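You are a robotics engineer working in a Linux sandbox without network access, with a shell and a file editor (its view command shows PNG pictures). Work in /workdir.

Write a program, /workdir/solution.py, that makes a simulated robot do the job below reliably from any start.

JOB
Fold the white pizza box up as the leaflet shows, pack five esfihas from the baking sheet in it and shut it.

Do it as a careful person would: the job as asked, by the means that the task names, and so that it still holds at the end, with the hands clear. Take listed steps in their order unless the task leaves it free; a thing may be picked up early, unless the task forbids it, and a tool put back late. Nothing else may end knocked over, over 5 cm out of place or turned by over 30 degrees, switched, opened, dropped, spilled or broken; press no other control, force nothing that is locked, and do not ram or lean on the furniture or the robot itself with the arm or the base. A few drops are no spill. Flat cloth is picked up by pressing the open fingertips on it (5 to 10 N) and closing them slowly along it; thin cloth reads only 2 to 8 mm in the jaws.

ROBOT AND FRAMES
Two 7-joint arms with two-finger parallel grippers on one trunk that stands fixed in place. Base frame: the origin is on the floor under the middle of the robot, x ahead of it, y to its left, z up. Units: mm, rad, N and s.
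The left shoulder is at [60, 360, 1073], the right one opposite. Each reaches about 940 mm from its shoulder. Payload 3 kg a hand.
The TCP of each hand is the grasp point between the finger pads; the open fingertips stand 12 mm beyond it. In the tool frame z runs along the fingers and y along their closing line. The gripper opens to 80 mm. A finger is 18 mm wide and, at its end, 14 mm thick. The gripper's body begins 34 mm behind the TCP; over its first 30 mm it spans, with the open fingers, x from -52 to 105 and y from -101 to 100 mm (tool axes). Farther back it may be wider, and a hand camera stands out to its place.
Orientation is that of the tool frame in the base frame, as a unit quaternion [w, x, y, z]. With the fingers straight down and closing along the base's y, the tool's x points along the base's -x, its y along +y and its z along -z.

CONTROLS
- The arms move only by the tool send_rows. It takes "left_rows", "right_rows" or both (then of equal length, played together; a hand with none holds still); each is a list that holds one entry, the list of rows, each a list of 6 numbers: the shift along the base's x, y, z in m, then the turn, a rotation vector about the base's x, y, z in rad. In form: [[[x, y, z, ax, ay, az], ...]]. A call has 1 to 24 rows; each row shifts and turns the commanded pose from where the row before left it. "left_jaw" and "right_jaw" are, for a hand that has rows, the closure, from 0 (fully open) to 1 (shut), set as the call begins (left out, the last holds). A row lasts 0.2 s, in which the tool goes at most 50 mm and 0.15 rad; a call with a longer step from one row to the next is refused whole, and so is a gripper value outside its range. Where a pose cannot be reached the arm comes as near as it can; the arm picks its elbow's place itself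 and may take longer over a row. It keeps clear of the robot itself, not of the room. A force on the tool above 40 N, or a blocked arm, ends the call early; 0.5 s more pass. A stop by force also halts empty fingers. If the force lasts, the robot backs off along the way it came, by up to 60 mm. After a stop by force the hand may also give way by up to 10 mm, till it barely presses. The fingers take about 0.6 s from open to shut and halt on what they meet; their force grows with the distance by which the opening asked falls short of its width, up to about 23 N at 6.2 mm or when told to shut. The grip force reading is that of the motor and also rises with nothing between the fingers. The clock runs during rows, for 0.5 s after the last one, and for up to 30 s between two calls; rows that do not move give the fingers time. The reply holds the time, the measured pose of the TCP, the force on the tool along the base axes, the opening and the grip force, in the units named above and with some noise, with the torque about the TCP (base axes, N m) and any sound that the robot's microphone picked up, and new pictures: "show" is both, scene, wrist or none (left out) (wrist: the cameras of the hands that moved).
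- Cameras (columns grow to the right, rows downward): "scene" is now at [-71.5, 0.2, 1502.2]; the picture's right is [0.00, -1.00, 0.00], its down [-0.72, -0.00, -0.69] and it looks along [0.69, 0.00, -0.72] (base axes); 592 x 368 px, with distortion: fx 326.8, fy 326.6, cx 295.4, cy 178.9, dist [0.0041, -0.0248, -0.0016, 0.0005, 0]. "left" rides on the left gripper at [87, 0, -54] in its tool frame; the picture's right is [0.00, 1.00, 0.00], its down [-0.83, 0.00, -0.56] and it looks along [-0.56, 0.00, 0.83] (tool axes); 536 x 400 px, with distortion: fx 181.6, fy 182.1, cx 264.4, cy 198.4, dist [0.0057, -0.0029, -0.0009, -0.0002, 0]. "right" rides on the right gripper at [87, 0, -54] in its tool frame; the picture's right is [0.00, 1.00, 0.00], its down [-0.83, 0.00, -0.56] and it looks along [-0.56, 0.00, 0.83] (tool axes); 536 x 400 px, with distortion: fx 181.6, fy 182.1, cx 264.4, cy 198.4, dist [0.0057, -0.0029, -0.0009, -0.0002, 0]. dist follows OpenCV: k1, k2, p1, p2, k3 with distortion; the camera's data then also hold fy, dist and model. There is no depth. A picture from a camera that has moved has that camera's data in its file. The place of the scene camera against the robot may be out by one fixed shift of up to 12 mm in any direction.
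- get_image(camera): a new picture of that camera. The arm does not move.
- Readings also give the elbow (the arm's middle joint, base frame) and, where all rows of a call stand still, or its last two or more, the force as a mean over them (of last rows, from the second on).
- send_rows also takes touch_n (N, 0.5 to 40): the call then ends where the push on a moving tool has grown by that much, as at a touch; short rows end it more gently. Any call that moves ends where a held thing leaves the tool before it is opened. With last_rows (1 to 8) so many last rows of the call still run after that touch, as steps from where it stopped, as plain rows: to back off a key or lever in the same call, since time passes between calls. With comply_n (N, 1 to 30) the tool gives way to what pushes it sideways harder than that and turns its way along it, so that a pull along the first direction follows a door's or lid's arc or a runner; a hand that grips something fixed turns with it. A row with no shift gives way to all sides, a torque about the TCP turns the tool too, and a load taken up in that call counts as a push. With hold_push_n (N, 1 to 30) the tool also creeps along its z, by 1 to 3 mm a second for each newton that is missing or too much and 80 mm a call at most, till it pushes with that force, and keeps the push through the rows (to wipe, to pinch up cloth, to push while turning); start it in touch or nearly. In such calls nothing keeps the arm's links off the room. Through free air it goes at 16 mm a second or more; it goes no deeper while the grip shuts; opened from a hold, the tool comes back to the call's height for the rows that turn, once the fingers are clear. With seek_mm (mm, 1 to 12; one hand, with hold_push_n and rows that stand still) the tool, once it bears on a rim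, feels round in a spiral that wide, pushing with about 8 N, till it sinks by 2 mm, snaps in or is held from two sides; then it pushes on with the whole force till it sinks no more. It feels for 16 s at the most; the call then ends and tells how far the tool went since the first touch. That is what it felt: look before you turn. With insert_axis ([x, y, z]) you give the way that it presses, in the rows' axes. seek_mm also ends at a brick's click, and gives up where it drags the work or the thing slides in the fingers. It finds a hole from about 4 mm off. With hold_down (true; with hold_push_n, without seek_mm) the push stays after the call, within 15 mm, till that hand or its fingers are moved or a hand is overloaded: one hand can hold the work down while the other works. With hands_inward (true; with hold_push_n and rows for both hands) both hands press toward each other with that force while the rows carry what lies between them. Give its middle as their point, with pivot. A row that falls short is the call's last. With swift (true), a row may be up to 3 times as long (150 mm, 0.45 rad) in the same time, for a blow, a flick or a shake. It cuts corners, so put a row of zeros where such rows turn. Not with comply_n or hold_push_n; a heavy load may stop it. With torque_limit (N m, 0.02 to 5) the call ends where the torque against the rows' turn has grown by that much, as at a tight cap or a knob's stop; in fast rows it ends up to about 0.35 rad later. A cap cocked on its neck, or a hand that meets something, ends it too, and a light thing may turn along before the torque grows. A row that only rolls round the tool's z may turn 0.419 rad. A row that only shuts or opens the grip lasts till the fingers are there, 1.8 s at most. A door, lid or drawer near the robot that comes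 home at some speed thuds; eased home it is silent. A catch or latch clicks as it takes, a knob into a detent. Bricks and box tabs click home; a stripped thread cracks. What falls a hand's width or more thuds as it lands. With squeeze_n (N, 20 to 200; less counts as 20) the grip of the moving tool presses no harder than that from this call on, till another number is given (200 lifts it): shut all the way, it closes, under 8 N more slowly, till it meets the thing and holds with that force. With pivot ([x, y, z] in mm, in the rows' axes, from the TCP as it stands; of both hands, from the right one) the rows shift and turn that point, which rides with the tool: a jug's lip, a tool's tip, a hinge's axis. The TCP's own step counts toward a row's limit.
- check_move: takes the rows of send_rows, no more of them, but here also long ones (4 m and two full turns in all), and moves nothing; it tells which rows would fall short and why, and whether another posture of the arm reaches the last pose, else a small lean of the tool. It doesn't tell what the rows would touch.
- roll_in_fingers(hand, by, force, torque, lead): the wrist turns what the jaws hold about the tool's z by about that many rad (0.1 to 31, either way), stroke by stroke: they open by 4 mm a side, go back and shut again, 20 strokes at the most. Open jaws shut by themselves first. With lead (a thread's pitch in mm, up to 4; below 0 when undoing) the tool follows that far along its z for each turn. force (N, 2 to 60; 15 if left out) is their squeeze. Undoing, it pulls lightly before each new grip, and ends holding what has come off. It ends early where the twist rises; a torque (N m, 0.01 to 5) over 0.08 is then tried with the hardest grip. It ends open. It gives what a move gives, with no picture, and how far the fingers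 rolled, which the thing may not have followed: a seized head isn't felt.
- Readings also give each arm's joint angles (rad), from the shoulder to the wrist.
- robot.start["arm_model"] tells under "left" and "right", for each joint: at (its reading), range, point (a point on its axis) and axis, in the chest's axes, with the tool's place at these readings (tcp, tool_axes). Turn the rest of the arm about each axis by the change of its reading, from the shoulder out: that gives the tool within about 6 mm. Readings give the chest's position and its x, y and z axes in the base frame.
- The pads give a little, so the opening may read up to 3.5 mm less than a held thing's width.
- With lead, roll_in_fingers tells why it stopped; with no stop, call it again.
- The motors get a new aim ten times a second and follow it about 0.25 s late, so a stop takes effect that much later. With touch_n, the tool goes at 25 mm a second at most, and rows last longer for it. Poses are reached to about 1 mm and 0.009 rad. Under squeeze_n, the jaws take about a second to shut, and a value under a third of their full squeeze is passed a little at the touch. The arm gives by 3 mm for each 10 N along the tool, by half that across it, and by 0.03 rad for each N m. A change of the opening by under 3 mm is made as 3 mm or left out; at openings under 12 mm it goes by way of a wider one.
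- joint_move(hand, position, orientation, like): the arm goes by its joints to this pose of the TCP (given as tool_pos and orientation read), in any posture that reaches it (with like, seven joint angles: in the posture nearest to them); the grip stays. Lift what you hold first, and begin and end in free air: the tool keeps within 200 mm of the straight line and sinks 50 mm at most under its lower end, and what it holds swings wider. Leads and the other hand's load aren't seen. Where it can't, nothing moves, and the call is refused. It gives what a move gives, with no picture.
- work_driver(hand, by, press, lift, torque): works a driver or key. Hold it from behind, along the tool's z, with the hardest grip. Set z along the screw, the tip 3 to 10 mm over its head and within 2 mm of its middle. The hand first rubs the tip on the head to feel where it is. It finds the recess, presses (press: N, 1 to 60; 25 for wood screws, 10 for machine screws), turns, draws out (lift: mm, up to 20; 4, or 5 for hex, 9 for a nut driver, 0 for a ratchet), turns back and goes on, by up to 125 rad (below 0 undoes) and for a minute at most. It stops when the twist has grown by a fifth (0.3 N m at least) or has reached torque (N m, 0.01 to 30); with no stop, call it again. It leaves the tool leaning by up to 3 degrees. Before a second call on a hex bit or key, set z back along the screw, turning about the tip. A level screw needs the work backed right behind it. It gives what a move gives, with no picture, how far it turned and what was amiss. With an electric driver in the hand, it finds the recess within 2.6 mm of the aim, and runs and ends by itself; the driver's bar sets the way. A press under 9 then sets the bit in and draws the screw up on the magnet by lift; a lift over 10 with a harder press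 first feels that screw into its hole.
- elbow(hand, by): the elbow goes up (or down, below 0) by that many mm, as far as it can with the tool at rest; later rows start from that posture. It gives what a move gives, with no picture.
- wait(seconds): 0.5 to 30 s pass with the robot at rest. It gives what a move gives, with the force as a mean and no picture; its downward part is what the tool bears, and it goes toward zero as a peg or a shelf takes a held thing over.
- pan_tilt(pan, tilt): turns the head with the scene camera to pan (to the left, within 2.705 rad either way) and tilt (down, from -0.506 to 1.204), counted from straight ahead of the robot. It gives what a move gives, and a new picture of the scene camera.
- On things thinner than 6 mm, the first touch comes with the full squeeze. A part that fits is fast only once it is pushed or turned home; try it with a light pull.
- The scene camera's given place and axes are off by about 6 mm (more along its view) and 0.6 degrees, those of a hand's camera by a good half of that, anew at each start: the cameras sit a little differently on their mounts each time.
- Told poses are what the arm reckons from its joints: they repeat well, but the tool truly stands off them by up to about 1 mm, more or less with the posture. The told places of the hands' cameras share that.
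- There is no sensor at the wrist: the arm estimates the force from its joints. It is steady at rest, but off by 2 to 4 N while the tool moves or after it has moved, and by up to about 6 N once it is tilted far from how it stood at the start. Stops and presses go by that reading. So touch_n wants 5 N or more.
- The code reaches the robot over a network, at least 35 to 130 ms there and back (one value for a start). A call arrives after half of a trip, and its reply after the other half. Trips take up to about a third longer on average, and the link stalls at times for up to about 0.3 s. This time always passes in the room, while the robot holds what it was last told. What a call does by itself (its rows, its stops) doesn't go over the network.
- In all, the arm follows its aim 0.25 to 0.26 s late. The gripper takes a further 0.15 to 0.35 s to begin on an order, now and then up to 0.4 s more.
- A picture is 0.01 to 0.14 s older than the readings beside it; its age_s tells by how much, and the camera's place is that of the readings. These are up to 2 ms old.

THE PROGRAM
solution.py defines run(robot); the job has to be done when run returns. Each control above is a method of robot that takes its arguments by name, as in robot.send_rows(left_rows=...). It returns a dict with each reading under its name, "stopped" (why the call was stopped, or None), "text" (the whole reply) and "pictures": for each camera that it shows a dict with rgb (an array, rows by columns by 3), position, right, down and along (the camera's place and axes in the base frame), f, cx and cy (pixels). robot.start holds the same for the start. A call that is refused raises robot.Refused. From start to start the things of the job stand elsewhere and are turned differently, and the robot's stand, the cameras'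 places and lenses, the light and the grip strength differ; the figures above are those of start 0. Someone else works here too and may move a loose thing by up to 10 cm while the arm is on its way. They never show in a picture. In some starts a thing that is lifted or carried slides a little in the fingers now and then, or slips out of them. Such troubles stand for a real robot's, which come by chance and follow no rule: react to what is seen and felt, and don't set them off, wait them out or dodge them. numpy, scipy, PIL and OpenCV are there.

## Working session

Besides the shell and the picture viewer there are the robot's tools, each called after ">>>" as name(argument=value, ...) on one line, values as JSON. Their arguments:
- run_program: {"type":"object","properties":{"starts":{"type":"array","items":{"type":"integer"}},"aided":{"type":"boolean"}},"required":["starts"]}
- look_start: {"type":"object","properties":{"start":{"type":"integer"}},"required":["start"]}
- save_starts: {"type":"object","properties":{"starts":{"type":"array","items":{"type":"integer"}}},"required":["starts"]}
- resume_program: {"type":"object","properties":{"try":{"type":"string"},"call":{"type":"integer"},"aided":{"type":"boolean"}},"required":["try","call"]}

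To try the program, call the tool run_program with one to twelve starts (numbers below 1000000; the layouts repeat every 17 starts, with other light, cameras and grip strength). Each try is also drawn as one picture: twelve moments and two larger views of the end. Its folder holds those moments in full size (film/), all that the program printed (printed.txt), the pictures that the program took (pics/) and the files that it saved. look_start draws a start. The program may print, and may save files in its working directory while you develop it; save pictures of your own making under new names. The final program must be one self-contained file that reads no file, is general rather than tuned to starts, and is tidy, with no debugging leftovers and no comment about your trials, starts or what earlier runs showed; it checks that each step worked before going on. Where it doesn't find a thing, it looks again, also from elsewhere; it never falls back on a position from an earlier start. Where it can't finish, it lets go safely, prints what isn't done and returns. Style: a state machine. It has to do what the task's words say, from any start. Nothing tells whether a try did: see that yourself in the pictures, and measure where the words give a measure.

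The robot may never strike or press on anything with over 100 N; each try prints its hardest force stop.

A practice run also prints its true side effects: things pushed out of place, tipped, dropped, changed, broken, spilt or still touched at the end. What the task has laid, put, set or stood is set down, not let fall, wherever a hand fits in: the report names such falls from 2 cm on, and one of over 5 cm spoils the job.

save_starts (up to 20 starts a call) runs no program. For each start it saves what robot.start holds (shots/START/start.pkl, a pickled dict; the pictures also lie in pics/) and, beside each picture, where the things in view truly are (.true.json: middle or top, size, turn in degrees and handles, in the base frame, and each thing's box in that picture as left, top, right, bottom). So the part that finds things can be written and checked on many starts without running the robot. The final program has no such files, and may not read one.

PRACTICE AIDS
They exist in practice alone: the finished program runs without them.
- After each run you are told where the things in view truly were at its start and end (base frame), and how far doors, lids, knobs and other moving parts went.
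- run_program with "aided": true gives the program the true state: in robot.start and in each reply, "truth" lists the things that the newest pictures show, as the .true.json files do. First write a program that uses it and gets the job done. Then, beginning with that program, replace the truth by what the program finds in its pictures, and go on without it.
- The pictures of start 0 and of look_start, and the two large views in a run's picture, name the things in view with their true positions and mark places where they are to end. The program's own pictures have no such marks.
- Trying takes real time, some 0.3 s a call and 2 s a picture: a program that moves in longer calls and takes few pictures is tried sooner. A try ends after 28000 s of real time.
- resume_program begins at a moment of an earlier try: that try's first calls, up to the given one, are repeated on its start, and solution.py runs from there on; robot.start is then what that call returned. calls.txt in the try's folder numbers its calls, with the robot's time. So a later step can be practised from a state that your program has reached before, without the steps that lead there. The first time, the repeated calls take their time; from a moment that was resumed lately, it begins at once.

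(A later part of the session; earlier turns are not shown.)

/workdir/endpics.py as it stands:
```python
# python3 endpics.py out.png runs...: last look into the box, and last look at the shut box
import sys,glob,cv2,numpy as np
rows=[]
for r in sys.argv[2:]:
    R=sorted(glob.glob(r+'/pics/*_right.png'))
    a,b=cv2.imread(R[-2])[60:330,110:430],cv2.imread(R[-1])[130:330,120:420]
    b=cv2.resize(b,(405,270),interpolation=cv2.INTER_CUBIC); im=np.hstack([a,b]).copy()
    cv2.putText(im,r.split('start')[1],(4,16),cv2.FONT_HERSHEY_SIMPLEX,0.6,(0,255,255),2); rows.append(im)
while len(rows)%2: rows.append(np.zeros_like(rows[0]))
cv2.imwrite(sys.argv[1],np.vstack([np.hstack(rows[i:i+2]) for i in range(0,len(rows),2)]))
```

>>> run_program(starts=[1033,1034,1035,1036,1037,1038,1039,1040,1041])

```text
start 1033: the program ran to its end; ended at 764 s after 340 calls; force stops 0; side effects: none; picture: runs/089_start1033/film.png
truly, at the start (base frame, mm): white pizza box middle [590.0, 247.0, 741.0], turned -6.0 degrees; esfiha middle [684.0, -195.0, 753.0], turned 75.0 degrees; white pizza box inside top [590.0, 249.0, 743.0], turned -6.0 degrees; esfiha middle [604.0, -242.0, 753.0], turned 5.0 degrees; esfiha middle [589.0, -79.0, 753.0], turned -75.0 degrees; esfiha middle [596.0, -160.0, 753.0], turned 145.0 degrees; esfiha middle [676.0, -110.0, 753.0], turned -145.0 degrees; white pizza box left front ear middle [460.0, 137.0, 741.0], turned to 0.0 degrees (shut 90.0, open 0.0); white pizza box front wall middle [576.0, 125.0, 741.0], turned to -0.0 degrees (shut 90.0, open 0.0); white pizza box wall top middle [573.0, 102.0, 741.0], turned to 0.0 degrees (shut 90.0, open 0.0); white pizza box left side middle [473.0, 260.0, 741.0], turned to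 0.0 degrees (shut 90.0, open 0.0); white pizza box inner wall middle [571.0, 78.0, 741.0], turned to 0.0 degrees (shut 90.0, open 0.0); white pizza box right front ear middle [692.0, 111.0, 741.0], turned to 0.0 degrees (shut 90.0, open 0.0); white pizza box right side middle [706.0, 234.0, 741.0], turned to 0.0 degrees (shut 90.0, open 0.0); white pizza box left back ear middle [487.0, 381.0, 741.0], turned to 0.0 degrees (shut 90.0, open 0.0); white pizza box back wall middle [603.0, 369.0, 741.0], turned to -0.0 degrees (shut 90.0, open 0.0)
truly, at the end (base frame, mm): white pizza box inside top [514.0, 149.0, 743.0], turned 0.0 degrees; white pizza box wall top middle [514.0, 49.0, 783.0], turned to 80.5 degrees (shut 90.0, open 0.0); white pizza box left front ear middle [443.0, 49.0, 762.0], turned to 89.5 degrees (shut 90.0, open 0.0); white pizza box front wall middle [514.0, 46.0, 762.0], turned to 89.4 degrees (shut 90.0, open 0.0); white pizza box inner wall middle [514.0, 53.0, 764.0], turned to 98.4 degrees (shut 90.0, open 0.0); white pizza box lid flap middle [514.0, 56.0, 760.0], turned to 88.8 degrees (shut 90.0, open 0.0); white pizza box back wall middle [514.0, 249.0, 762.0], turned to 90.4 degrees (shut 90.0, open 0.0); white pizza box lid middle [514.0, 152.0, 779.0], turned to 91.6 degrees (shut 90.0, open 0.0); white pizza box left side middle [418.0, 148.0, 762.0], turned to 89.2 degrees (shut 90.0, open 0.0); white pizza box left lid wing middle [423.0, 150.0, 763.0], turned to 91.6 degrees (shut 90.0, open 0.0); white pizza box right side middle [611.0, 148.0, 762.0], turned to 89.1 degrees (shut 90.0, open 0.0); baking sheet middle [638.0, -156.0, 745.0], turned 5.0 degrees; checked towel middle [874.0, 300.0, 758.0], its own corners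 [[829.0, 392.0, 742.0], [896.0, 409.0, 741.0], [951.0, 364.0, 742.0], [811.0, 212.0, 766.0]], 22% lying open
truly, parts that move: white pizza box left front ear turns from 90 (shut) to 0 (open) degrees: 0 at the start, -6.7 to 166 on the way, 89.5 at the end; white pizza box front wall turns from 90 (shut) to 0 (open) degrees: -0 at the start, -0 to 91.6 on the way, 89.4 at the end; white pizza box wall top turns from 90 (shut) to 0 (open) degrees: 0 at the start, 0 to 98.2 on the way, 80.5 at the end; white pizza box left side turns from 90 (shut) to 0 (open) degrees: 0 at the start, 0 to 140 on the way, 89.2 at the end; white pizza box inner wall turns from 90 (shut) to 0 (open) degrees: 0 at the start, 0 to 110.4 on the way, 98.4 at the end; white pizza box right front ear turns from 90 (shut) to 0 (open) degrees: 0 at the start, 0 to 168 on the way, 89.5 at the end; white pizza box right side turns from 90 (shut) to 0 (open) degrees: 0 at the start, 0 to 115 on the way, 89.1 at the end; white pizza box left back ear turns from 90 (shut) to 0 (open) degrees: 0 at the start, -6.8 to 168 on the way, 89.8 at the end

start 1034: the program ran to its end; ended at 804 s after 342 calls; force stops 0; side effects: none; picture: runs/089_start1034/film.png
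truly, at the start (base frame, mm): white pizza box middle [628.0, 175.0, 741.0], turned -18.0 degrees; esfiha middle [594.0, -188.0, 753.0], turned -42.0 degrees; white pizza box inside top [628.0, 177.0, 743.0], turned -18.0 degrees; esfiha middle [583.0, -280.0, 753.0], turned 28.0 degrees; esfiha middle [661.0, -254.0, 753.0], turned -112.0 degrees; esfiha middle [739.0, -228.0, 753.0], turned 108.0 degrees; esfiha middle [676.0, -161.0, 753.0], turned 178.0 degrees; white pizza box left side middle [516.0, 211.0, 741.0], turned to 0.0 degrees (shut 90.0, open 0.0); white pizza box back wall middle [666.0, 291.0, 741.0], turned to -0.0 degrees (shut 90.0, open 0.0); white pizza box left back ear middle [555.0, 327.0, 741.0], turned to 0.0 degrees (shut 90.0, open 0.0); white pizza box front wall middle [590.0, 59.0, 741.0], turned to -0.0 degrees (shut 90.0, open 0.0); white pizza box left front ear middle [478.0, 94.0, 741.0], turned to 0.0 degrees (shut 90.0, open 0.0); white pizza box right side middle [739.0, 138.0, 741.0], turned to 0.0 degrees (shut 90.0, open 0.0); white pizza box wall top middle [582.0, 36.0, 741.0], turned to 0.0 degrees (shut 90.0, open 0.0); white pizza box inner wall middle [575.0, 14.0, 741.0], turned to 0.0 degrees (shut 90.0, open 0.0); white pizza box right back ear middle [777.0, 254.0, 741.0], turned to 0.0 degrees (shut 90.0, open 0.0)
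truly, at the end (base frame, mm): white pizza box middle [568.0, 146.0, 741.0], turned -1.0 degrees; white pizza box inside top [568.0, 148.0, 743.0], turned -1.0 degrees; white pizza box wall top middle [566.0, 48.0, 783.0], turned to 80.8 degrees (shut 90.0, open 0.0); white pizza box left front ear middle [495.0, 49.0, 762.0], turned to 89.5 degrees (shut 90.0, open 0.0); white pizza box front wall middle [566.0, 44.0, 762.0], turned to 89.4 degrees (shut 90.0, open 0.0); white pizza box inner wall middle [566.0, 51.0, 763.0], turned to 98.1 degrees (shut 90.0, open 0.0); white pizza box lid flap middle [566.0, 55.0, 761.0], turned to 89.3 degrees (shut 90.0, open 0.0); white pizza box back wall middle [569.0, 248.0, 762.0], turned to 90.3 degrees (shut 90.0, open 0.0); white pizza box lid middle [568.0, 151.0, 780.0], turned to 91.1 degrees (shut 90.0, open 0.0); white pizza box left lid wing middle [476.0, 150.0, 764.0], turned to 91.0 degrees (shut 90.0, open 0.0); white pizza box left side middle [471.0, 148.0, 762.0], turned to 89.1 degrees (shut 90.0, open 0.0); white pizza box right lid wing middle [660.0, 147.0, 764.0], turned to 90.2 degrees (shut 90.0, open 0.0); white pizza box right side middle [664.0, 145.0, 762.0], turned to 89.1 degrees (shut 90.0, open 0.0); baking sheet middle [648.0, -214.0, 745.0], turned 108.0 degrees; checked towel middle [924.0, 250.0, 760.0], its own corners [[879.0, 342.0, 742.0], [947.0, 356.0, 741.0], [1000.0, 314.0, 742.0], [866.0, 161.0, 766.0]], 21% lying open
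truly, parts that move: white pizza box left side turns from 90 (shut) to 0 (open) degrees: 0 at the start, 0 to 144 on the way, 89.1 at the end; white pizza box back wall turns from 90 (shut) to 0 (open) degrees: -0 at the start, -2.8 to 90.6 on the way, 90.3 at the end; white pizza box left back ear turns from 90 (shut) to 0 (open) degrees: 0 at the start, -16.4 to 169.8 on the way, 89.7 at the end; white pizza box front wall turns from 90 (shut) to 0 (open) degrees: -0 at the start, -0 to 91.6 on the way, 89.4 at the end; white pizza box left front ear turns from 90 (shut) to 0 (open) degrees: 0 at the start, -16.1 to 167.6 on the way, 89.5 at the end; white pizza box right side turns from 90 (shut) to 0 (open) degrees: 0 at the start, 0 to 113.2 on the way, 89.1 at the end; white pizza box wall top turns from 90 (shut) to 0 (open) degrees: 0 at the start, 0 to 98.3 on the way, 80.8 at the end; white pizza box inner wall turns from 90 (shut) to 0 (open) degrees: 0 at the start, 0 to 114.6 on the way, 98.1 at the end

start 1035: the program ran to its end; ended at 832 s after 359 calls; force stops 0; side effects: none; picture: runs/089_start1035/film.png
truly, at the start (base frame, mm): white pizza box middle [657.0, 292.0, 741.0], turned 8.0 degrees; esfiha middle [478.0, -97.0, 753.0], turned -15.0 degrees; white pizza box inside top [657.0, 294.0, 743.0], turned 8.0 degrees; esfiha middle [549.0, -38.0, 753.0], turned -85.0 degrees; esfiha middle [627.0, -74.0, 753.0], turned 135.0 degrees; esfiha middle [552.0, -132.0, 753.0], turned -155.0 degrees; esfiha middle [626.0, -167.0, 753.0], turned 65.0 degrees; white pizza box left side middle [541.0, 277.0, 741.0], turned to 0.0 degrees (shut 90.0, open 0.0); white pizza box left front ear middle [558.0, 154.0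, 741.0], turned to 0.0 degrees (shut 90.0, open 0.0); white pizza box left back ear middle [525.0, 397.0, 741.0], turned to 0.0 degrees (shut 90.0, open 0.0); white pizza box front wall middle [673.0, 171.0, 741.0], turned to -0.0 degrees (shut 90.0, open 0.0); white pizza box wall top middle [677.0, 148.0, 741.0], turned to 0.0 degrees (shut 90.0, open 0.0); white pizza box back wall middle [641.0, 414.0, 741.0], turned to 0.0 degrees (shut 90.0, open 0.0); white pizza box inner wall middle [680.0, 124.0, 741.0], turned to 0.0 degrees (shut 90.0, open 0.0); leaflet middle [869.0, -94.0, 873.0], turned -94.0 degrees; white pizza box right side middle [773.0, 308.0, 741.0], turned to 0.0 degrees (shut 90.0, open 0.0)
truly, at the end (base frame, mm): white pizza box middle [515.0, 163.0, 741.0], turned 0.0 degrees; white pizza box inside top [515.0, 165.0, 743.0], turned 0.0 degrees; white pizza box wall top middle [516.0, 65.0, 783.0], turned to 80.4 degrees (shut 90.0, open 0.0); white pizza box left front ear middle [445.0, 64.0, 762.0], turned to 89.5 degrees (shut 90.0, open 0.0); white pizza box front wall middle [516.0, 61.0, 762.0], turned to 89.4 degrees (shut 90.0, open 0.0); white pizza box inner wall middle [516.0, 68.0, 764.0], turned to 98.5 degrees (shut 90.0, open 0.0); white pizza box lid flap middle [516.0, 72.0, 761.0], turned to 89.2 degrees (shut 90.0, open 0.0); white pizza box back wall middle [515.0, 265.0, 762.0], turned to 90.3 degrees (shut 90.0, open 0.0); baking sheet middle [570.0, -94.0, 745.0], turned 65.0 degrees; white pizza box lid middle [515.0, 168.0, 780.0], turned to 91.1 degrees (shut 90.0, open 0.0); white pizza box left lid wing middle [424.0, 165.0, 764.0], turned to 92.1 degrees (shut 90.0, open 0.0); white pizza box left side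 middle [419.0, 163.0, 762.0], turned to 89.1 degrees (shut 90.0, open 0.0); white pizza box right side middle [612.0, 164.0, 762.0], turned to 89.1 degrees (shut 90.0, open 0.0); leaflet middle [869.0, -94.0, 873.0], turned -94.0 degrees; checked towel middle [874.0, 349.0, 759.0], its own corners [[829.0, 442.0, 742.0], [896.0, 456.0, 741.0], [950.0, 414.0, 742.0], [812.0, 258.0, 766.0]], 22% lying open
truly, parts that move: white pizza box left side turns from 90 (shut) to 0 (open) degrees: 0 at the start, 0 to 141.2 on the way, 89.1 at the end; white pizza box left front ear turns from 90 (shut) to 0 (open) degrees: 0 at the start, -9 to 167.9 on the way, 89.5 at the end; white pizza box left back ear turns from 90 (shut) to 0 (open) degrees: 0 at the start, -9.2 to 168.3 on the way, 89.7 at the end; white pizza box front wall turns from 90 (shut) to 0 (open) degrees: -0 at the start, -0 to 91.6 on the way, 89.4 at the end; white pizza box wall top turns from 90 (shut) to 0 (open) degrees: 0 at the start, 0 to 98.2 on the way, 80.4 at the end; white pizza box back wall turns from 90 (shut) to 0 (open) degrees: 0 at the start, -2.9 to 90.6 on the way, 90.3 at the end; white pizza box inner wall turns from 90 (shut) to 0 (open) degrees: 0 at the start, 0 to 109.5 on the way, 98.5 at the end; white pizza box right side turns from 90 (shut) to 0 (open) degrees: 0 at the start, 0 to 115.8 on the way, 89.1 at the end

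start 1036: the program ran to its end; ended at 845 s after 360 calls; force stops 0; side effects: none; picture: runs/089_start1036/film.png
truly, at the start (base frame, mm): white pizza box middle [643.0, 248.0, 741.0], turned -27.0 degrees; esfiha middle [648.0, -191.0, 753.0], turned -73.0 degrees; white pizza box inside top [644.0, 249.0, 743.0], turned -27.0 degrees; esfiha middle [604.0, -260.0, 753.0], turned 67.0 degrees; esfiha middle [693.0, -122.0, 753.0], turned 147.0 degrees; esfiha middle [601.0, -110.0, 753.0], turned -143.0 degrees; esfiha middle [554.0, -182.0, 753.0], turned -3.0 degrees; baking sheet middle [613.0, -169.0, 745.0], turned 147.0 degrees; white pizza box left front ear middle [483.0, 190.0, 741.0], turned to 0.0 degrees (shut 90.0, open 0.0); white pizza box front wall middle [588.0, 139.0, 741.0], turned to -0.0 degrees (shut 90.0, open 0.0); white pizza box left side middle [538.0, 301.0, 741.0], turned to 0.0 degrees (shut 90.0, open 0.0); white pizza box wall top middle [577.0, 117.0, 741.0], turned to 0.0 degrees (shut 90.0, open 0.0); white pizza box inner wall middle [567.0, 96.0, 741.0], turned to 0.0 degrees (shut 90.0, open 0.0); white pizza box right front ear middle [692.0, 85.0, 741.0], turned to 0.0 degrees (shut 90.0, open 0.0); white pizza box left back ear middle [593.0, 409.0, 741.0], turned to 0.0 degrees (shut 90.0, open 0.0); white pizza box right side middle [748.0, 195.0, 741.0], turned to 0.0 degrees (shut 90.0, open 0.0)
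truly, at the end (base frame, mm): white pizza box middle [567.0, 144.0, 741.0], turned 0.0 degrees; white pizza box inside top [567.0, 145.0, 743.0], turned 0.0 degrees; white pizza box wall top middle [566.0, 45.0, 783.0], turned to 79.5 degrees (shut 90.0, open 0.0); white pizza box left front ear middle [495.0, 45.0, 762.0], turned to 89.5 degrees (shut 90.0, open 0.0); white pizza box front wall middle [566.0, 42.0, 762.0], turned to 89.4 degrees (shut 90.0, open 0.0); white pizza box inner wall middle [566.0, 49.0, 764.0], turned to 99.3 degrees (shut 90.0, open 0.0); white pizza box lid flap middle [566.0, 52.0, 760.0], turned to 88.8 degrees (shut 90.0, open 0.0); white pizza box back wall middle [567.0, 245.0, 762.0], turned to 90.3 degrees (shut 90.0, open 0.0); white pizza box lid middle [567.0, 148.0, 779.0], turned to 91.6 degrees (shut 90.0, open 0.0); white pizza box left side middle [470.0, 144.0, 762.0], turned to 89.2 degrees (shut 90.0, open 0.0); white pizza box left lid wing middle [475.0, 146.0, 763.0], turned to 91.2 degrees (shut 90.0, open 0.0); baking sheet middle [613.0, -169.0, 745.0], turned 147.0 degrees; white pizza box right side middle [663.0, 143.0, 762.0], turned to 89.1 degrees (shut 90.0, open 0.0); checked towel middle [924.0, 299.0, 759.0], its own corners [[879.0, 392.0, 742.0], [946.0, 406.0, 741.0], [1000.0, 364.0, 742.0], [863.0, 211.0, 766.0]], 21% lying open; leaflet middle [924.0, -96.0, 873.0], turned -99.0 degrees
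truly, parts that move: white pizza box left front ear turns from 90 (shut) to 0 (open) degrees: 0 at the start, -8.5 to 167.4 on the way, 89.5 at the end; white pizza box front wall turns from 90 (shut) to 0 (open) degrees: -0 at the start, -0.1 to 91.6 on the way, 89.4 at the end; white pizza box left side turns from 90 (shut) to 0 (open) degrees: 0 at the start, 0 to 141 on the way, 89.2 at the end; white pizza box wall top turns from 90 (shut) to 0 (open) degrees: 0 at the start, 0 to 98.2 on the way, 79.5 at the end; white pizza box inner wall turns from 90 (shut) to 0 (open) degrees: 0 at the start, 0 to 118.6 on the way, 99.3 at the end; white pizza box right front ear turns from 90 (shut) to 0 (open) degrees: 0 at the start, 0 to 165.6 on the way, 89.5 at the end; white pizza box left back ear turns from 90 (shut) to 0 (open) degrees: 0 at the start, -8.7 to 170.6 on the way, 89.7 at the end; white pizza box right side turns from 90 (shut) to 0 (open) degrees: 0 at the start, 0 to 115.1 on the way, 89.1 at the end

start 1037: the program ran to its end; ended at 820 s after 355 calls; force stops 0; side effects: none; picture: runs/089_start1037/film.png
truly, at the start (base frame, mm): white pizza box middle [637.0, 195.0, 741.0], turned -17.0 degrees; esfiha middle [691.0, -175.0, 753.0], turned -85.0 degrees; white pizza box inside top [638.0, 197.0, 743.0], turned -17.0 degrees; esfiha middle [749.0, -117.0, 753.0], turned 135.0 degrees; esfiha middle [662.0, -85.0, 753.0], turned -155.0 degrees; esfiha middle [601.0, -145.0, 753.0], turned -15.0 degrees; esfiha middle [632.0, -233.0, 753.0], turned 55.0 degrees; white pizza box left side middle [525.0, 230.0, 741.0], turned to 0.0 degrees (shut 90.0, open 0.0); white pizza box left front ear middle [489.0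, 112.0, 741.0], turned to 0.0 degrees (shut 90.0, open 0.0); white pizza box left back ear middle [562.0, 346.0, 741.0], turned to 0.0 degrees (shut 90.0, open 0.0); white pizza box front wall middle [601.0, 78.0, 741.0], turned to -0.0 degrees (shut 90.0, open 0.0); white pizza box wall top middle [593.0, 56.0, 741.0], turned to 0.0 degrees (shut 90.0, open 0.0); baking sheet middle [661.0, -145.0, 745.0], turned 135.0 degrees; white pizza box inner wall middle [586.0, 33.0, 741.0], turned to 0.0 degrees (shut 90.0, open 0.0); white pizza box back wall middle [674.0, 312.0, 741.0], turned to -0.0 degrees (shut 90.0, open 0.0); white pizza box right side middle [749.0, 160.0, 741.0], turned to 0.0 degrees (shut 90.0, open 0.0)
truly, at the end (base frame, mm): white pizza box middle [566.0, 141.0, 741.0], turned -1.0 degrees; white pizza box inside top [566.0, 143.0, 743.0], turned -1.0 degrees; white pizza box wall top middle [564.0, 43.0, 783.0], turned to 81.3 degrees (shut 90.0, open 0.0); white pizza box left front ear middle [493.0, 44.0, 762.0], turned to 89.5 degrees (shut 90.0, open 0.0); white pizza box front wall middle [564.0, 39.0, 762.0], turned to 89.3 degrees (shut 90.0, open 0.0); white pizza box inner wall middle [564.0, 46.0, 763.0], turned to 97.6 degrees (shut 90.0, open 0.0); white pizza box lid flap middle [564.0, 50.0, 760.0], turned to 88.8 degrees (shut 90.0, open 0.0); white pizza box back wall middle [568.0, 243.0, 762.0], turned to 90.4 degrees (shut 90.0, open 0.0); white pizza box lid middle [566.0, 146.0, 779.0], turned to 91.6 degrees (shut 90.0, open 0.0); white pizza box left side middle [469.0, 143.0, 762.0], turned to 89.2 degrees (shut 90.0, open 0.0); white pizza box left lid wing middle [475.0, 145.0, 763.0], turned to 90.9 degrees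 (shut 90.0, open 0.0); baking sheet middle [661.0, -145.0, 745.0], turned 135.0 degrees; white pizza box right side middle [663.0, 139.0, 762.0], turned to 89.1 degrees (shut 90.0, open 0.0); checked towel middle [924.0, 350.0, 760.0], its own corners [[879.0, 442.0, 742.0], [947.0, 456.0, 741.0], [1000.0, 414.0, 742.0], [867.0, 261.0, 766.0]], 21% lying open; leaflet middle [948.0, -39.0, 873.0], turned -90.0 degrees
truly, parts that move: white pizza box left side turns from 90 (shut) to 0 (open) degrees: 0 at the start, 0 to 141.9 on the way, 89.2 at the end; white pizza box left front ear turns from 90 (shut) to 0 (open) degrees: 0 at the start, -10.7 to 169.8 on the way, 89.5 at the end; white pizza box left back ear turns from 90 (shut) to 0 (open) degrees: 0 at the start, -10.9 to 169.9 on the way, 89.8 at the end; white pizza box front wall turns from 90 (shut) to 0 (open) degrees: -0 at the start, -0.1 to 91.6 on the way, 89.3 at the end; white pizza box wall top turns from 90 (shut) to 0 (open) degrees: 0 at the start, 0 to 98.3 on the way, 81.3 at the end; white pizza box inner wall turns from 90 (shut) to 0 (open) degrees: 0 at the start, 0 to 114.3 on the way, 97.6 at the end; white pizza box back wall turns from 90 (shut) to 0 (open) degrees: -0 at the start, -2.9 to 90.6 on the way, 90.4 at the end; white pizza box right side turns from 90 (shut) to 0 (open) degrees: 0 at the start, 0 to 115 on the way, 89.1 at the end

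start 1038: the program ran to its end; ended at 903 s after 345 calls; force stops 1, the hardest at 40 N; side effects: check towel was pushed out of place; picture: runs/089_start1038/film.png
truly, at the start (base frame, mm): white pizza box middle [642.0, 258.0, 745.0], turned -32.0 degrees; esfiha middle [672.0, -180.0, 753.0], turned 145.0 degrees; white pizza box inside top [643.0, 259.0, 747.0], turned -32.0 degrees; esfiha middle [556.0, -63.0, 753.0], turned -135.0 degrees; esfiha middle [614.0, -122.0, 753.0], turned 5.0 degrees; esfiha middle [524.0, -150.0, 753.0], turned -65.0 degrees; esfiha middle [584.0, -211.0, 753.0], turned 75.0 degrees; white pizza box front wall middle [578.0, 153.0, 745.0], turned to -0.0 degrees (shut 90.0, open 0.0); white pizza box wall top middle [566.0, 133.0, 745.0], turned to -0.0 degrees (shut 90.0, open 0.0); white pizza box inner wall middle [553.0, 113.0, 745.0], turned to -0.0 degrees (shut 90.0, open 0.0); white pizza box left side middle [543.0, 319.0, 742.0], turned to 0.1 degrees (shut 90.0, open 0.0); white pizza box right side middle [742.0, 196.0, 748.0], turned to -0.0 degrees (shut 90.0, open 0.0); white pizza box left front ear middle [478.0, 213.0, 742.0], turned to 0.2 degrees (shut 90.0, open 0.0); white pizza box right front ear middle [677.0, 91.0, 748.0], turned to -0.0 degrees (shut 90.0, open 0.0); baking sheet middle [584.0, -151.0, 745.0], turned -135.0 degrees; white pizza box back wall middle [706.0, 362.0, 746.0], turned to 0.0 degrees (shut 90.0, open 0.0)
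truly, at the end (base frame, mm): white pizza box middle [560.0, 202.0, 741.0], turned 0.0 degrees; esfiha middle [671.0, -180.0, 753.0], turned 145.0 degrees; white pizza box inside top [560.0, 203.0, 743.0], turned 0.0 degrees; esfiha middle [556.0, -64.0, 753.0], turned -135.0 degrees; esfiha middle [614.0, -122.0, 753.0], turned 5.0 degrees; esfiha middle [524.0, -151.0, 753.0], turned -65.0 degrees; esfiha middle [584.0, -212.0, 753.0], turned 75.0 degrees; white pizza box lid flap middle [558.0, 529.0, 848.0], turned to 1.0 degrees (shut 90.0, open 0.0); white pizza box wall top middle [560.0, 103.0, 783.0], turned to 80.7 degrees (shut 90.0, open 0.0); white pizza box front wall middle [560.0, 100.0, 762.0], turned to 89.3 degrees (shut 90.0, open 0.0); white pizza box inner wall middle [560.0, 107.0, 764.0], turned to 98.2 degrees (shut 90.0, open 0.0); white pizza box left front ear middle [489.0, 103.0, 763.0], turned to 89.5 degrees (shut 90.0, open 0.0); white pizza box lid middle [559.0, 428.0, 799.0], turned to 5.3 degrees (shut 90.0, open 0.0); white pizza box right lid wing middle [660.0, 426.0, 812.0], turned to 55.9 degrees (shut 90.0, open 0.0); white pizza box left lid wing middle [458.0, 425.0, 812.0], turned to 57.2 degrees (shut 90.0, open 0.0); white pizza box right side middle [657.0, 202.0, 762.0], turned to 88.4 degrees (shut 90.0, open 0.0)
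truly, parts that move: white pizza box front wall turns from 90 (shut) to 0 (open) degrees: -0 at the start, -0 to 91.6 on the way, 89.3 at the end; white pizza box wall top turns from 90 (shut) to 0 (open) degrees: -0 at the start, -0 to 98.4 on the way, 80.7 at the end; white pizza box inner wall turns from 90 (shut) to 0 (open) degrees: -0 at the start, -0 to 107.7 on the way, 98.2 at the end; white pizza box left side turns from 90 (shut) to 0 (open) degrees: 0.1 at the start, 0.1 to 139.4 on the way, 88.5 at the end; white pizza box right side turns from 90 (shut) to 0 (open) degrees: -0 at the start, -0 to 115.6 on the way, 88.4 at the end; white pizza box left front ear turns from 90 (shut) to 0 (open) degrees: 0.2 at the start, -6 to 167.7 on the way, 89.5 at the end; white pizza box right front ear turns from 90 (shut) to 0 (open) degrees: -0 at the start, -0 to 160.2 on the way, 89.6 at the end; white pizza box back wall turns from 90 (shut) to 0 (open) degrees: 0 at the start, -3 to 90.6 on the way, 20.8 at the end
near_wing: the near wing stands at -16 degrees
flap: stopped in row 14 (left hand): the force on the tool passed its limit at 40 N (the readings are from after the stop); the commanded pose is now the measured one
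flap: stopped in row 2 (left hand): the arm was blocked (hand on something outside); the commanded pose is now the measured one
flap: stopped in row 14 (left hand): the arm was blocked; the commanded pose is now the measured one
flap: stopped in row 14 (left hand): the arm was blocked; the commanded pose is now the measured one
flap: stopped in row 3 (left hand): the arm was blocked; the commanded pose is now the measured one
Not done: the flap, and all that comes after.

start 1039: the program ran to its end; ended at 847 s after 363 calls; force stops 0; side effects: none; picture: runs/089_start1039/film.png
truly, at the start (base frame, mm): white pizza box middle [666.0, 277.0, 741.0], turned -21.0 degrees; esfiha middle [669.0, -135.0, 753.0], turned -162.0 degrees; white pizza box inside top [666.0, 278.0, 743.0], turned -21.0 degrees; esfiha middle [601.0, -187.0, 753.0], turned -22.0 degrees; esfiha middle [751.0, -178.0, 753.0], turned 128.0 degrees; esfiha middle [621.0, -278.0, 753.0], turned 48.0 degrees; esfiha middle [686.0, -228.0, 753.0], turned -92.0 degrees; white pizza box left front ear middle [513.0, 202.0, 741.0], turned to 0.0 degrees (shut 90.0, open 0.0); white pizza box front wall middle [623.0, 162.0, 741.0], turned to -0.0 degrees (shut 90.0, open 0.0); white pizza box wall top middle [614.0, 140.0, 741.0], turned to 0.0 degrees (shut 90.0, open 0.0); white pizza box inner wall middle [606.0, 118.0, 741.0], turned to 0.0 degrees (shut 90.0, open 0.0); white pizza box left side middle [556.0, 318.0, 741.0], turned to 0.0 degrees (shut 90.0, open 0.0); white pizza box right front ear middle [732.0, 120.0, 741.0], turned to 0.0 degrees (shut 90.0, open 0.0); white pizza box right side middle [776.0, 235.0, 741.0], turned to 0.0 degrees (shut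 90.0, open 0.0); baking sheet middle [661.0, -194.0, 745.0], turned 128.0 degrees; white pizza box left back ear middle [599.0, 432.0, 741.0], turned to 0.0 degrees (shut 90.0, open 0.0)
truly, at the end (base frame, mm): white pizza box middle [563.0, 144.0, 741.0], turned 1.0 degrees; white pizza box inside top [563.0, 146.0, 743.0], turned 1.0 degrees; white pizza box wall top middle [565.0, 45.0, 783.0], turned to 81.0 degrees (shut 90.0, open 0.0); white pizza box left front ear middle [493.0, 44.0, 762.0], turned to 89.5 degrees (shut 90.0, open 0.0); white pizza box front wall middle [565.0, 42.0, 762.0], turned to 89.3 degrees (shut 90.0, open 0.0); white pizza box inner wall middle [564.0, 49.0, 763.0], turned to 97.9 degrees (shut 90.0, open 0.0); white pizza box lid flap middle [564.0, 52.0, 761.0], turned to 89.3 degrees (shut 90.0, open 0.0); white pizza box back wall middle [561.0, 245.0, 762.0], turned to 90.4 degrees (shut 90.0, open 0.0); white pizza box lid middle [563.0, 149.0, 780.0], turned to 91.1 degrees (shut 90.0, open 0.0); white pizza box left lid wing middle [471.0, 144.0, 764.0], turned to 90.4 degrees (shut 90.0, open 0.0); white pizza box left side middle [466.0, 142.0, 762.0], turned to 89.1 degrees (shut 90.0, open 0.0); white pizza box right side middle [660.0, 146.0, 762.0], turned to 89.1 degrees (shut 90.0, open 0.0); baking sheet middle [661.0, -194.0, 745.0], turned 128.0 degrees; checked towel middle [924.0, 299.0, 759.0], its own corners [[879.0, 392.0, 742.0], [946.0, 406.0, 741.0], [1000.0, 364.0, 742.0], [863.0, 210.0, 766.0]], 21% lying open; leaflet middle [969.0, -32.0, 873.0], turned -98.0 degrees
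truly, parts that move: white pizza box left front ear turns from 90 (shut) to 0 (open) degrees: 0 at the start, -7.2 to 166.6 on the way, 89.5 at the end; white pizza box front wall turns from 90 (shut) to 0 (open) degrees: -0 at the start, -0.1 to 91.6 on the way, 89.3 at the end; white pizza box wall top turns from 90 (shut) to 0 (open) degrees: 0 at the start, 0 to 98.4 on the way, 81 at the end; white pizza box inner wall turns from 90 (shut) to 0 (open) degrees: 0 at the start, 0 to 111.4 on the way, 97.9 at the end; white pizza box left side turns from 90 (shut) to 0 (open) degrees: 0 at the start, 0 to 140.2 on the way, 89.1 at the end; white pizza box right front ear turns from 90 (shut) to 0 (open) degrees: 0 at the start, 0 to 166.9 on the way, 89.5 at the end; white pizza box right side turns from 90 (shut) to 0 (open) degrees: 0 at the start, 0 to 111.9 on the way, 89.1 at the end; white pizza box left back ear turns from 90 (shut) to 0 (open) degrees: 0 at the start, -7.4 to 169.6 on the way, 89.8 at the end

start 1040: the program ran to its end; ended at 833 s after 361 calls; force stops 0; side effects: none; picture: runs/089_start1040/film.png
truly, at the start (base frame, mm): white pizza box middle [639.0, 300.0, 742.0], turned -15.0 degrees; esfiha middle [696.0, -39.0, 753.0], turned 107.0 degrees; white pizza box inside top [639.0, 302.0, 744.0], turned -15.0 degrees; esfiha middle [552.0, 5.0, 753.0], turned -43.0 degrees; esfiha middle [539.0, -87.0, 753.0], turned 27.0 degrees; esfiha middle [634.0, 30.0, 753.0], turned 177.0 degrees; esfiha middle [617.0, -63.0, 753.0], turned -113.0 degrees; white pizza box left side middle [526.0, 331.0, 742.0], turned to 0.0 degrees (shut 90.0, open 0.0); white pizza box left front ear middle [493.0, 211.0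, 742.0], turned to 0.0 degrees (shut 90.0, open 0.0); baking sheet middle [605.0, -23.0, 745.0], turned 107.0 degrees; white pizza box left back ear middle [559.0, 448.0, 742.0], turned to -0.0 degrees (shut 90.0, open 0.0); white pizza box front wall middle [607.0, 182.0, 742.0], turned to -0.0 degrees (shut 90.0, open 0.0); white pizza box wall top middle [600.0, 159.0, 742.0], turned to -0.0 degrees (shut 90.0, open 0.0); white pizza box inner wall middle [594.0, 136.0, 742.0], turned to -0.0 degrees (shut 90.0, open 0.0); white pizza box back wall middle [671.0, 418.0, 742.0], turned to -0.0 degrees (shut 90.0, open 0.0); leaflet middle [902.0, 16.0, 873.0], turned -93.0 degrees
truly, at the end (base frame, mm): white pizza box middle [516.0, 189.0, 741.0], turned 0.0 degrees; white pizza box inside top [516.0, 190.0, 743.0], turned 0.0 degrees; white pizza box wall top middle [516.0, 90.0, 783.0], turned to 80.7 degrees (shut 90.0, open 0.0); white pizza box left front ear middle [445.0, 90.0, 762.0], turned to 89.5 degrees (shut 90.0, open 0.0); white pizza box front wall middle [516.0, 87.0, 762.0], turned to 89.4 degrees (shut 90.0, open 0.0); white pizza box inner wall middle [516.0, 94.0, 763.0], turned to 98.1 degrees (shut 90.0, open 0.0); white pizza box lid flap middle [516.0, 97.0, 761.0], turned to 89.3 degrees (shut 90.0, open 0.0); white pizza box back wall middle [517.0, 290.0, 762.0], turned to 90.4 degrees (shut 90.0, open 0.0); baking sheet middle [605.0, -23.0, 745.0], turned 107.0 degrees; white pizza box lid middle [516.0, 193.0, 780.0], turned to 91.1 degrees (shut 90.0, open 0.0); white pizza box left lid wing middle [425.0, 191.0, 764.0], turned to 92.5 degrees (shut 90.0, open 0.0); white pizza box left side middle [419.0, 189.0, 762.0], turned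 to 89.1 degrees (shut 90.0, open 0.0); white pizza box right side middle [613.0, 188.0, 762.0], turned to 89.1 degrees (shut 90.0, open 0.0); checked towel middle [874.0, 400.0, 759.0], its own corners [[827.0, 491.0, 743.0], [896.0, 506.0, 741.0], [950.0, 464.0, 742.0], [817.0, 309.0, 766.0]], 21% lying open; leaflet middle [902.0, 16.0, 873.0], turned -93.0 degrees
truly, parts that move: white pizza box left side turns from 90 (shut) to 0 (open) degrees: 0 at the start, 0 to 140.5 on the way, 89.1 at the end; white pizza box left front ear turns from 90 (shut) to 0 (open) degrees: 0 at the start, -7.7 to 166.7 on the way, 89.5 at the end; white pizza box left back ear turns from 90 (shut) to 0 (open) degrees: -0 at the start, -7.9 to 168.2 on the way, 89.8 at the end; white pizza box front wall turns from 90 (shut) to 0 (open) degrees: -0 at the start, -0.1 to 91.6 on the way, 89.4 at the end; white pizza box wall top turns from 90 (shut) to 0 (open) degrees: -0 at the start, -0 to 98.2 on the way, 80.7 at the end; white pizza box inner wall turns from 90 (shut) to 0 (open) degrees: -0 at the start, -0 to 109.5 on the way, 98.1 at the end; white pizza box back wall turns from 90 (shut) to 0 (open) degrees: -0 at the start, -2.9 to 90.6 on the way, 90.4 at the end; white pizza box right side turns from 90 (shut) to 0 (open) degrees: -0 at the start, -0 to 112.7 on the way, 89.1 at the end

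start 1041: the program ran to its end; ended at 829 s after 352 calls; force stops 0; side effects: none; picture: runs/089_start1041/film.png
truly, at the start (base frame, mm): white pizza box middle [574.0, 327.0, 742.0], turned -32.0 degrees; esfiha middle [511.0, -76.0, 753.0], turned -82.0 degrees; white pizza box inside top [575.0, 329.0, 743.0], turned -32.0 degrees; esfiha middle [592.0, -65.0, 753.0], turned 58.0 degrees; esfiha middle [561.0, -154.0, 753.0], turned -12.0 degrees; esfiha middle [646.0, -143.0, 753.0], turned 128.0 degrees; esfiha middle [674.0, -54.0, 753.0], turned -162.0 degrees; white pizza box front wall middle [508.0, 224.0, 742.0], turned to -0.0 degrees (shut 90.0, open 0.0); white pizza box wall top middle [495.0, 204.0, 742.0], turned to -0.0 degrees (shut 90.0, open 0.0); white pizza box inner wall middle [483.0, 184.0, 742.0], turned to -0.0 degrees (shut 90.0, open 0.0); white pizza box right front ear middle [606.0, 160.0, 742.0], turned to -0.0 degrees (shut 90.0, open 0.0); white pizza box right side middle [673.0, 264.0, 742.0], turned to -0.0 degrees (shut 90.0, open 0.0); white pizza box left front ear middle [409.0, 285.0, 742.0], turned to -0.0 degrees (shut 90.0, open 0.0); baking sheet middle [598.0, -107.0, 745.0], turned -82.0 degrees; white pizza box left side middle [475.0, 390.0, 742.0], turned to 0.0 degrees (shut 90.0, open 0.0); white pizza box back wall middle [639.0, 430.0, 742.0], turned to -0.0 degrees (shut 90.0, open 0.0)
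truly, at the end (base frame, mm): white pizza box middle [517.0, 144.0, 741.0], turned 0.0 degrees; white pizza box inside top [517.0, 146.0, 743.0], turned 0.0 degrees; white pizza box wall top middle [517.0, 45.0, 783.0], turned to 81.6 degrees (shut 90.0, open 0.0); white pizza box left front ear middle [446.0, 45.0, 762.0], turned to 89.5 degrees (shut 90.0, open 0.0); white pizza box front wall middle [517.0, 42.0, 762.0], turned to 89.3 degrees (shut 90.0, open 0.0); white pizza box inner wall middle [517.0, 49.0, 763.0], turned to 97.3 degrees (shut 90.0, open 0.0); white pizza box lid flap middle [517.0, 52.0, 760.0], turned to 88.8 degrees (shut 90.0, open 0.0); white pizza box back wall middle [517.0, 245.0, 762.0], turned to 90.4 degrees (shut 90.0, open 0.0); baking sheet middle [598.0, -107.0, 745.0], turned -82.0 degrees; white pizza box lid middle [517.0, 149.0, 779.0], turned to 91.6 degrees (shut 90.0, open 0.0); white pizza box left side middle [420.0, 144.0, 762.0], turned to 89.2 degrees (shut 90.0, open 0.0); white pizza box left lid wing middle [426.0, 146.0, 763.0], turned to 92.4 degrees (shut 90.0, open 0.0); white pizza box right side middle [614.0, 144.0, 762.0], turned to 89.1 degrees (shut 90.0, open 0.0); checked towel middle [874.0, 400.0, 760.0], its own corners [[829.0, 492.0, 743.0], [896.0, 506.0, 741.0], [950.0, 464.0, 742.0], [816.0, 311.0, 766.0]], 21% lying open; leaflet middle [896.0, 69.0, 873.0], turned -100.0 degrees
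truly, parts that move: white pizza box front wall turns from 90 (shut) to 0 (open) degrees: -0 at the start, -0.1 to 91.6 on the way, 89.3 at the end; white pizza box wall top turns from 90 (shut) to 0 (open) degrees: -0 at the start, -0 to 98.1 on the way, 81.6 at the end; white pizza box inner wall turns from 90 (shut) to 0 (open) degrees: -0 at the start, -0 to 109.9 on the way, 97.3 at the end; white pizza box right front ear turns from 90 (shut) to 0 (open) degrees: -0 at the start, -0 to 167 on the way, 89.6 at the end; white pizza box right side turns from 90 (shut) to 0 (open) degrees: -0 at the start, -0 to 113.2 on the way, 89.1 at the end; white pizza box left front ear turns from 90 (shut) to 0 (open) degrees: -0 at the start, -7.2 to 168.1 on the way, 89.5 at the end; white pizza box left side turns from 90 (shut) to 0 (open) degrees: 0 at the start, 0 to 140.2 on the way, 89.2 at the end; white pizza box back wall turns from 90 (shut) to 0 (open) degrees: -0 at the start, -2.8 to 90.6 on the way, 90.4 at the end
```

```bash
cd /workdir && python3 endpics.py tmp/end089.png runs/089_start1033 runs/089_start1034 runs/089_start1035 runs/089_start1036 runs/089_start1037 runs/089_start1039 runs/089_start1040 runs/089_start1041 && for r in runs/089_start10*; do echo $r; cat $r/printed.txt; done
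```

```text
runs/089_start1033
runs/089_start1034
runs/089_start1035
runs/089_start1036
runs/089_start1037
runs/089_start1038
near_wing: the near wing stands at -16 degrees
flap: stopped in row 14 (left hand): the force on the tool passed its limit at 40 N (the readings are from after the stop); the commanded pose is now the measured one
flap: stopped in row 2 (left hand): the arm was blocked (hand on something outside); the commanded pose is now the measured one
flap: stopped in row 14 (left hand): the arm was blocked; the commanded pose is now the measured one
flap: stopped in row 14 (left hand): the arm was blocked; the commanded pose is now the measured one
flap: stopped in row 3 (left hand): the arm was blocked; the commanded pose is now the measured one
Not done: the flap, and all that comes after.
runs/089_start1039
runs/089_start1040
runs/089_start1041
```

View /workdir/tmp/end089.png

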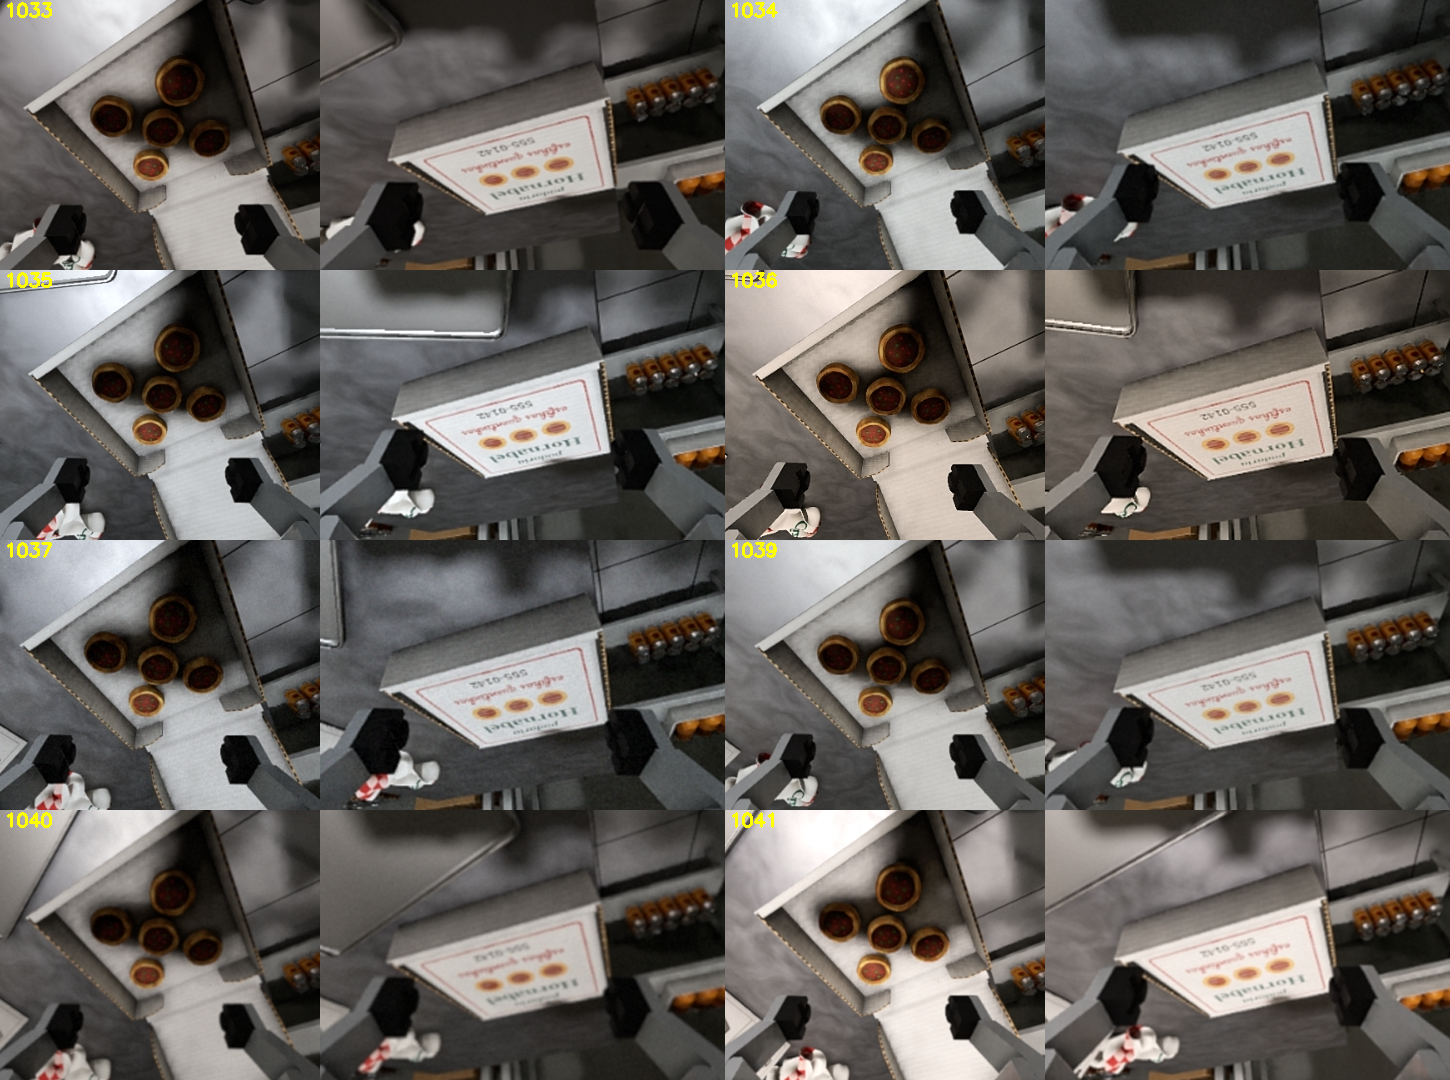

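View /workdir/runs/089_start1038/film.png

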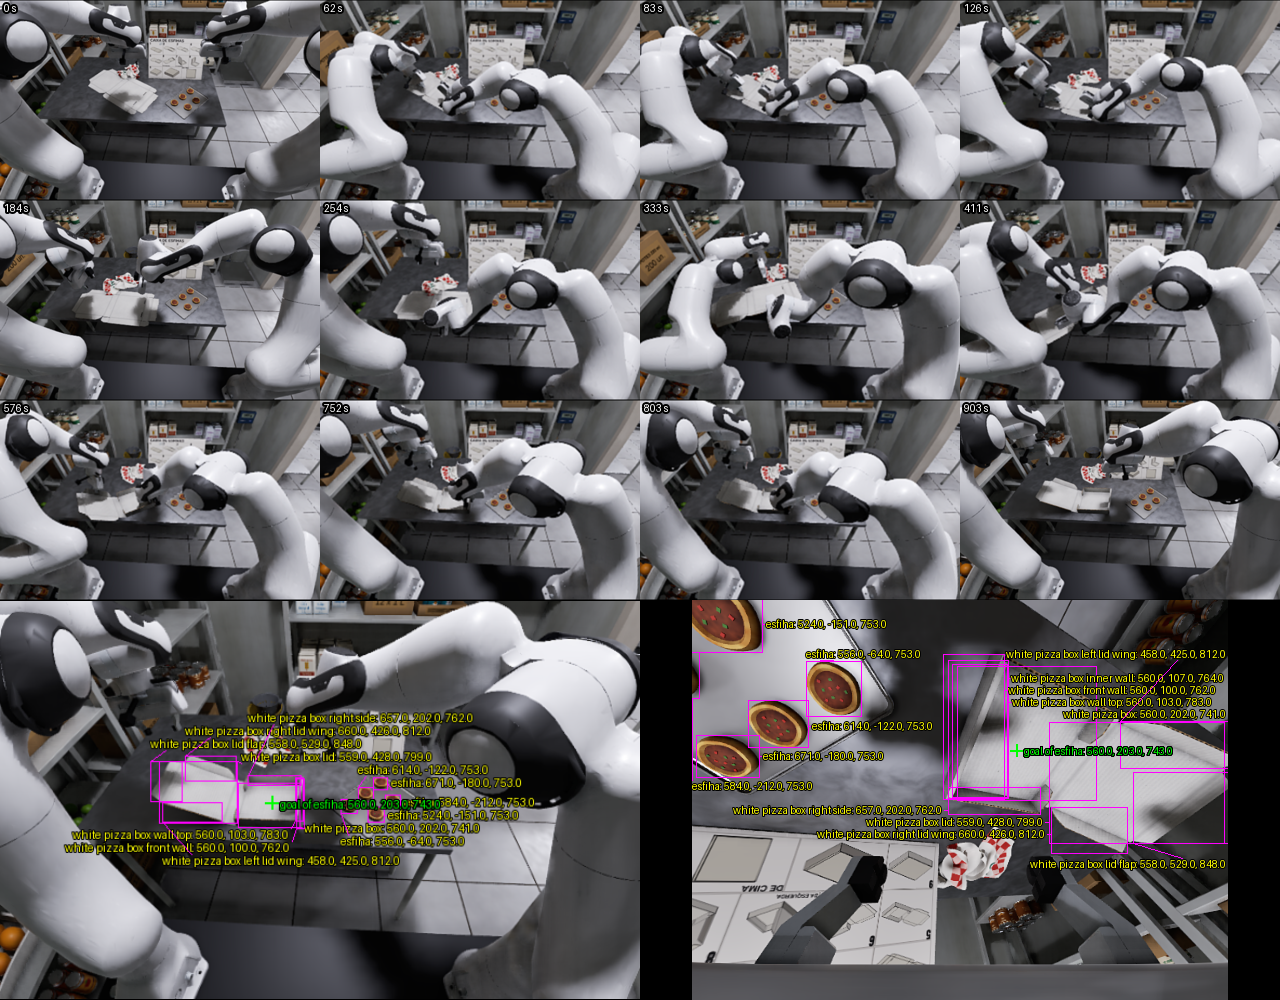

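```bash
cd /workdir && wc -l runs/089_start1038/calls.txt && sed -n 240,345p runs/089_start1038/calls.txt | cut -c1-220; ls runs/089_start1038/pics | tail -40 | tr '\n' ' '
```

```text
345 runs/089_start1038/calls.txt
240 626.1 s send_rows
241 626.1 s get_image
242 627.4 s get_image
243 637.6 s send_rows
244 639.4 s send_rows
245 640.4 s send_rows
246 643.3 s send_rows
247 643.4 s get_image
248 643.6 s get_image
249 660.7 s send_rows
250 661.9 s send_rows
251 663.8 s send_rows
252 666.1 s send_rows
253 667.7 s send_rows
254 668.5 s send_rows
255 670.2 s send_rows
256 670.3 s get_image
257 671.5 s get_image
258 682.8 s send_rows
259 686.2 s send_rows
260 688.1 s send_rows
261 690.7 s send_rows
262 695.4 s send_rows
263 698.0 s send_rows
264 699.6 s send_rows
265 703.0 s send_rows
266 703.1 s get_image
267 704.5 s get_image
268 714.5 s send_rows
269 716.6 s send_rows
270 717.5 s send_rows
271 719.2 s send_rows
272 721.4 s send_rows
273 721.5 s get_image
274 728.8 s send_rows
275 729.6 s send_rows
276 731.4 s send_rows
277 732.3 s send_rows
278 735.3 s send_rows
279 735.4 s get_image
280 735.5 s get_image
281 752.4 s send_rows
282 753.5 s send_rows
283 755.5 s send_rows
284 756.9 s send_rows
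285 758.5 s send_rows
286 759.2 s send_rows
287 761.0 s send_rows
288 761.1 s get_image
289 762.4 s get_image
290 770.8 s send_rows
291 771.7 s send_rows
292 772.6 s send_rows
293 774.6 s send_rows
294 775.5 s send_rows
295 778.6 s send_rows
296 778.7 s get_image
297 778.9 s get_image
298 796.0 s send_rows
299 797.4 s send_rows
300 799.5 s send_rows
301 800.9 s send_rows
302 802.5 s send_rows
303 803.2 s send_rows
304 805.0 s send_rows
305 805.1 s get_image
306 812.3 s send_rows
307 813.1 s send_rows
308 814.9 s send_rows
309 816.0 s send_rows
310 819.0 s send_rows
311 819.0 s get_image
312 819.2 s get_image
313 835.2 s send_rows
314 836.6 s send_rows
315 838.7 s send_rows
316 840.1 s send_rows
317 841.8 s send_rows
318 842.6 s send_rows
319 844.3 s send_rows
320 844.4 s get_image
321 845.7 s get_image
322 854.7 s send_rows
323 855.5 s send_rows
324 857.3 s send_rows
325 858.2 s send_rows
326 861.4 s send_rows
327 861.4 s get_image
328 861.6 s get_image
329 877.6 s send_rows
330 879.0 s send_rows
331 881.0 s send_rows
332 882.5 s send_rows
333 884.0 s send_rows
334 884.8 s send_rows
335 886.6 s send_rows
336 886.6 s get_image
337 893.7 s send_rows
338 894.7 s send_rows
339 896.0 s send_rows
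340 896.9 s send_rows
341 898.7 s send_rows
342 899.8 s send_rows
343 902.8 s send_rows
344 902.8 s get_image
345 903.0 s get_image
296_scene.json 296_scene.png 305_left.json 305_left.png 306_scene.json 306_scene.png 312_left.json 312_left.png 318_left.json 318_left.png 319_right.json 319_right.png 328_left.json 328_left.png 329_scene.json 329_scene.png 336_left.json 336_left.png 337_right.json 337_right.png 346_left.json 346_left.png 352_left.json 352_left.png 353_right.json 353_right.png 361_left.json 361_left.png 362_scene.json 362_scene.png 368_left.json 368_left.png 369_right.json 369_right.png 377_left.json 377_left.png 386_left.json 386_left.png 387_right.json 387_right.png 
```

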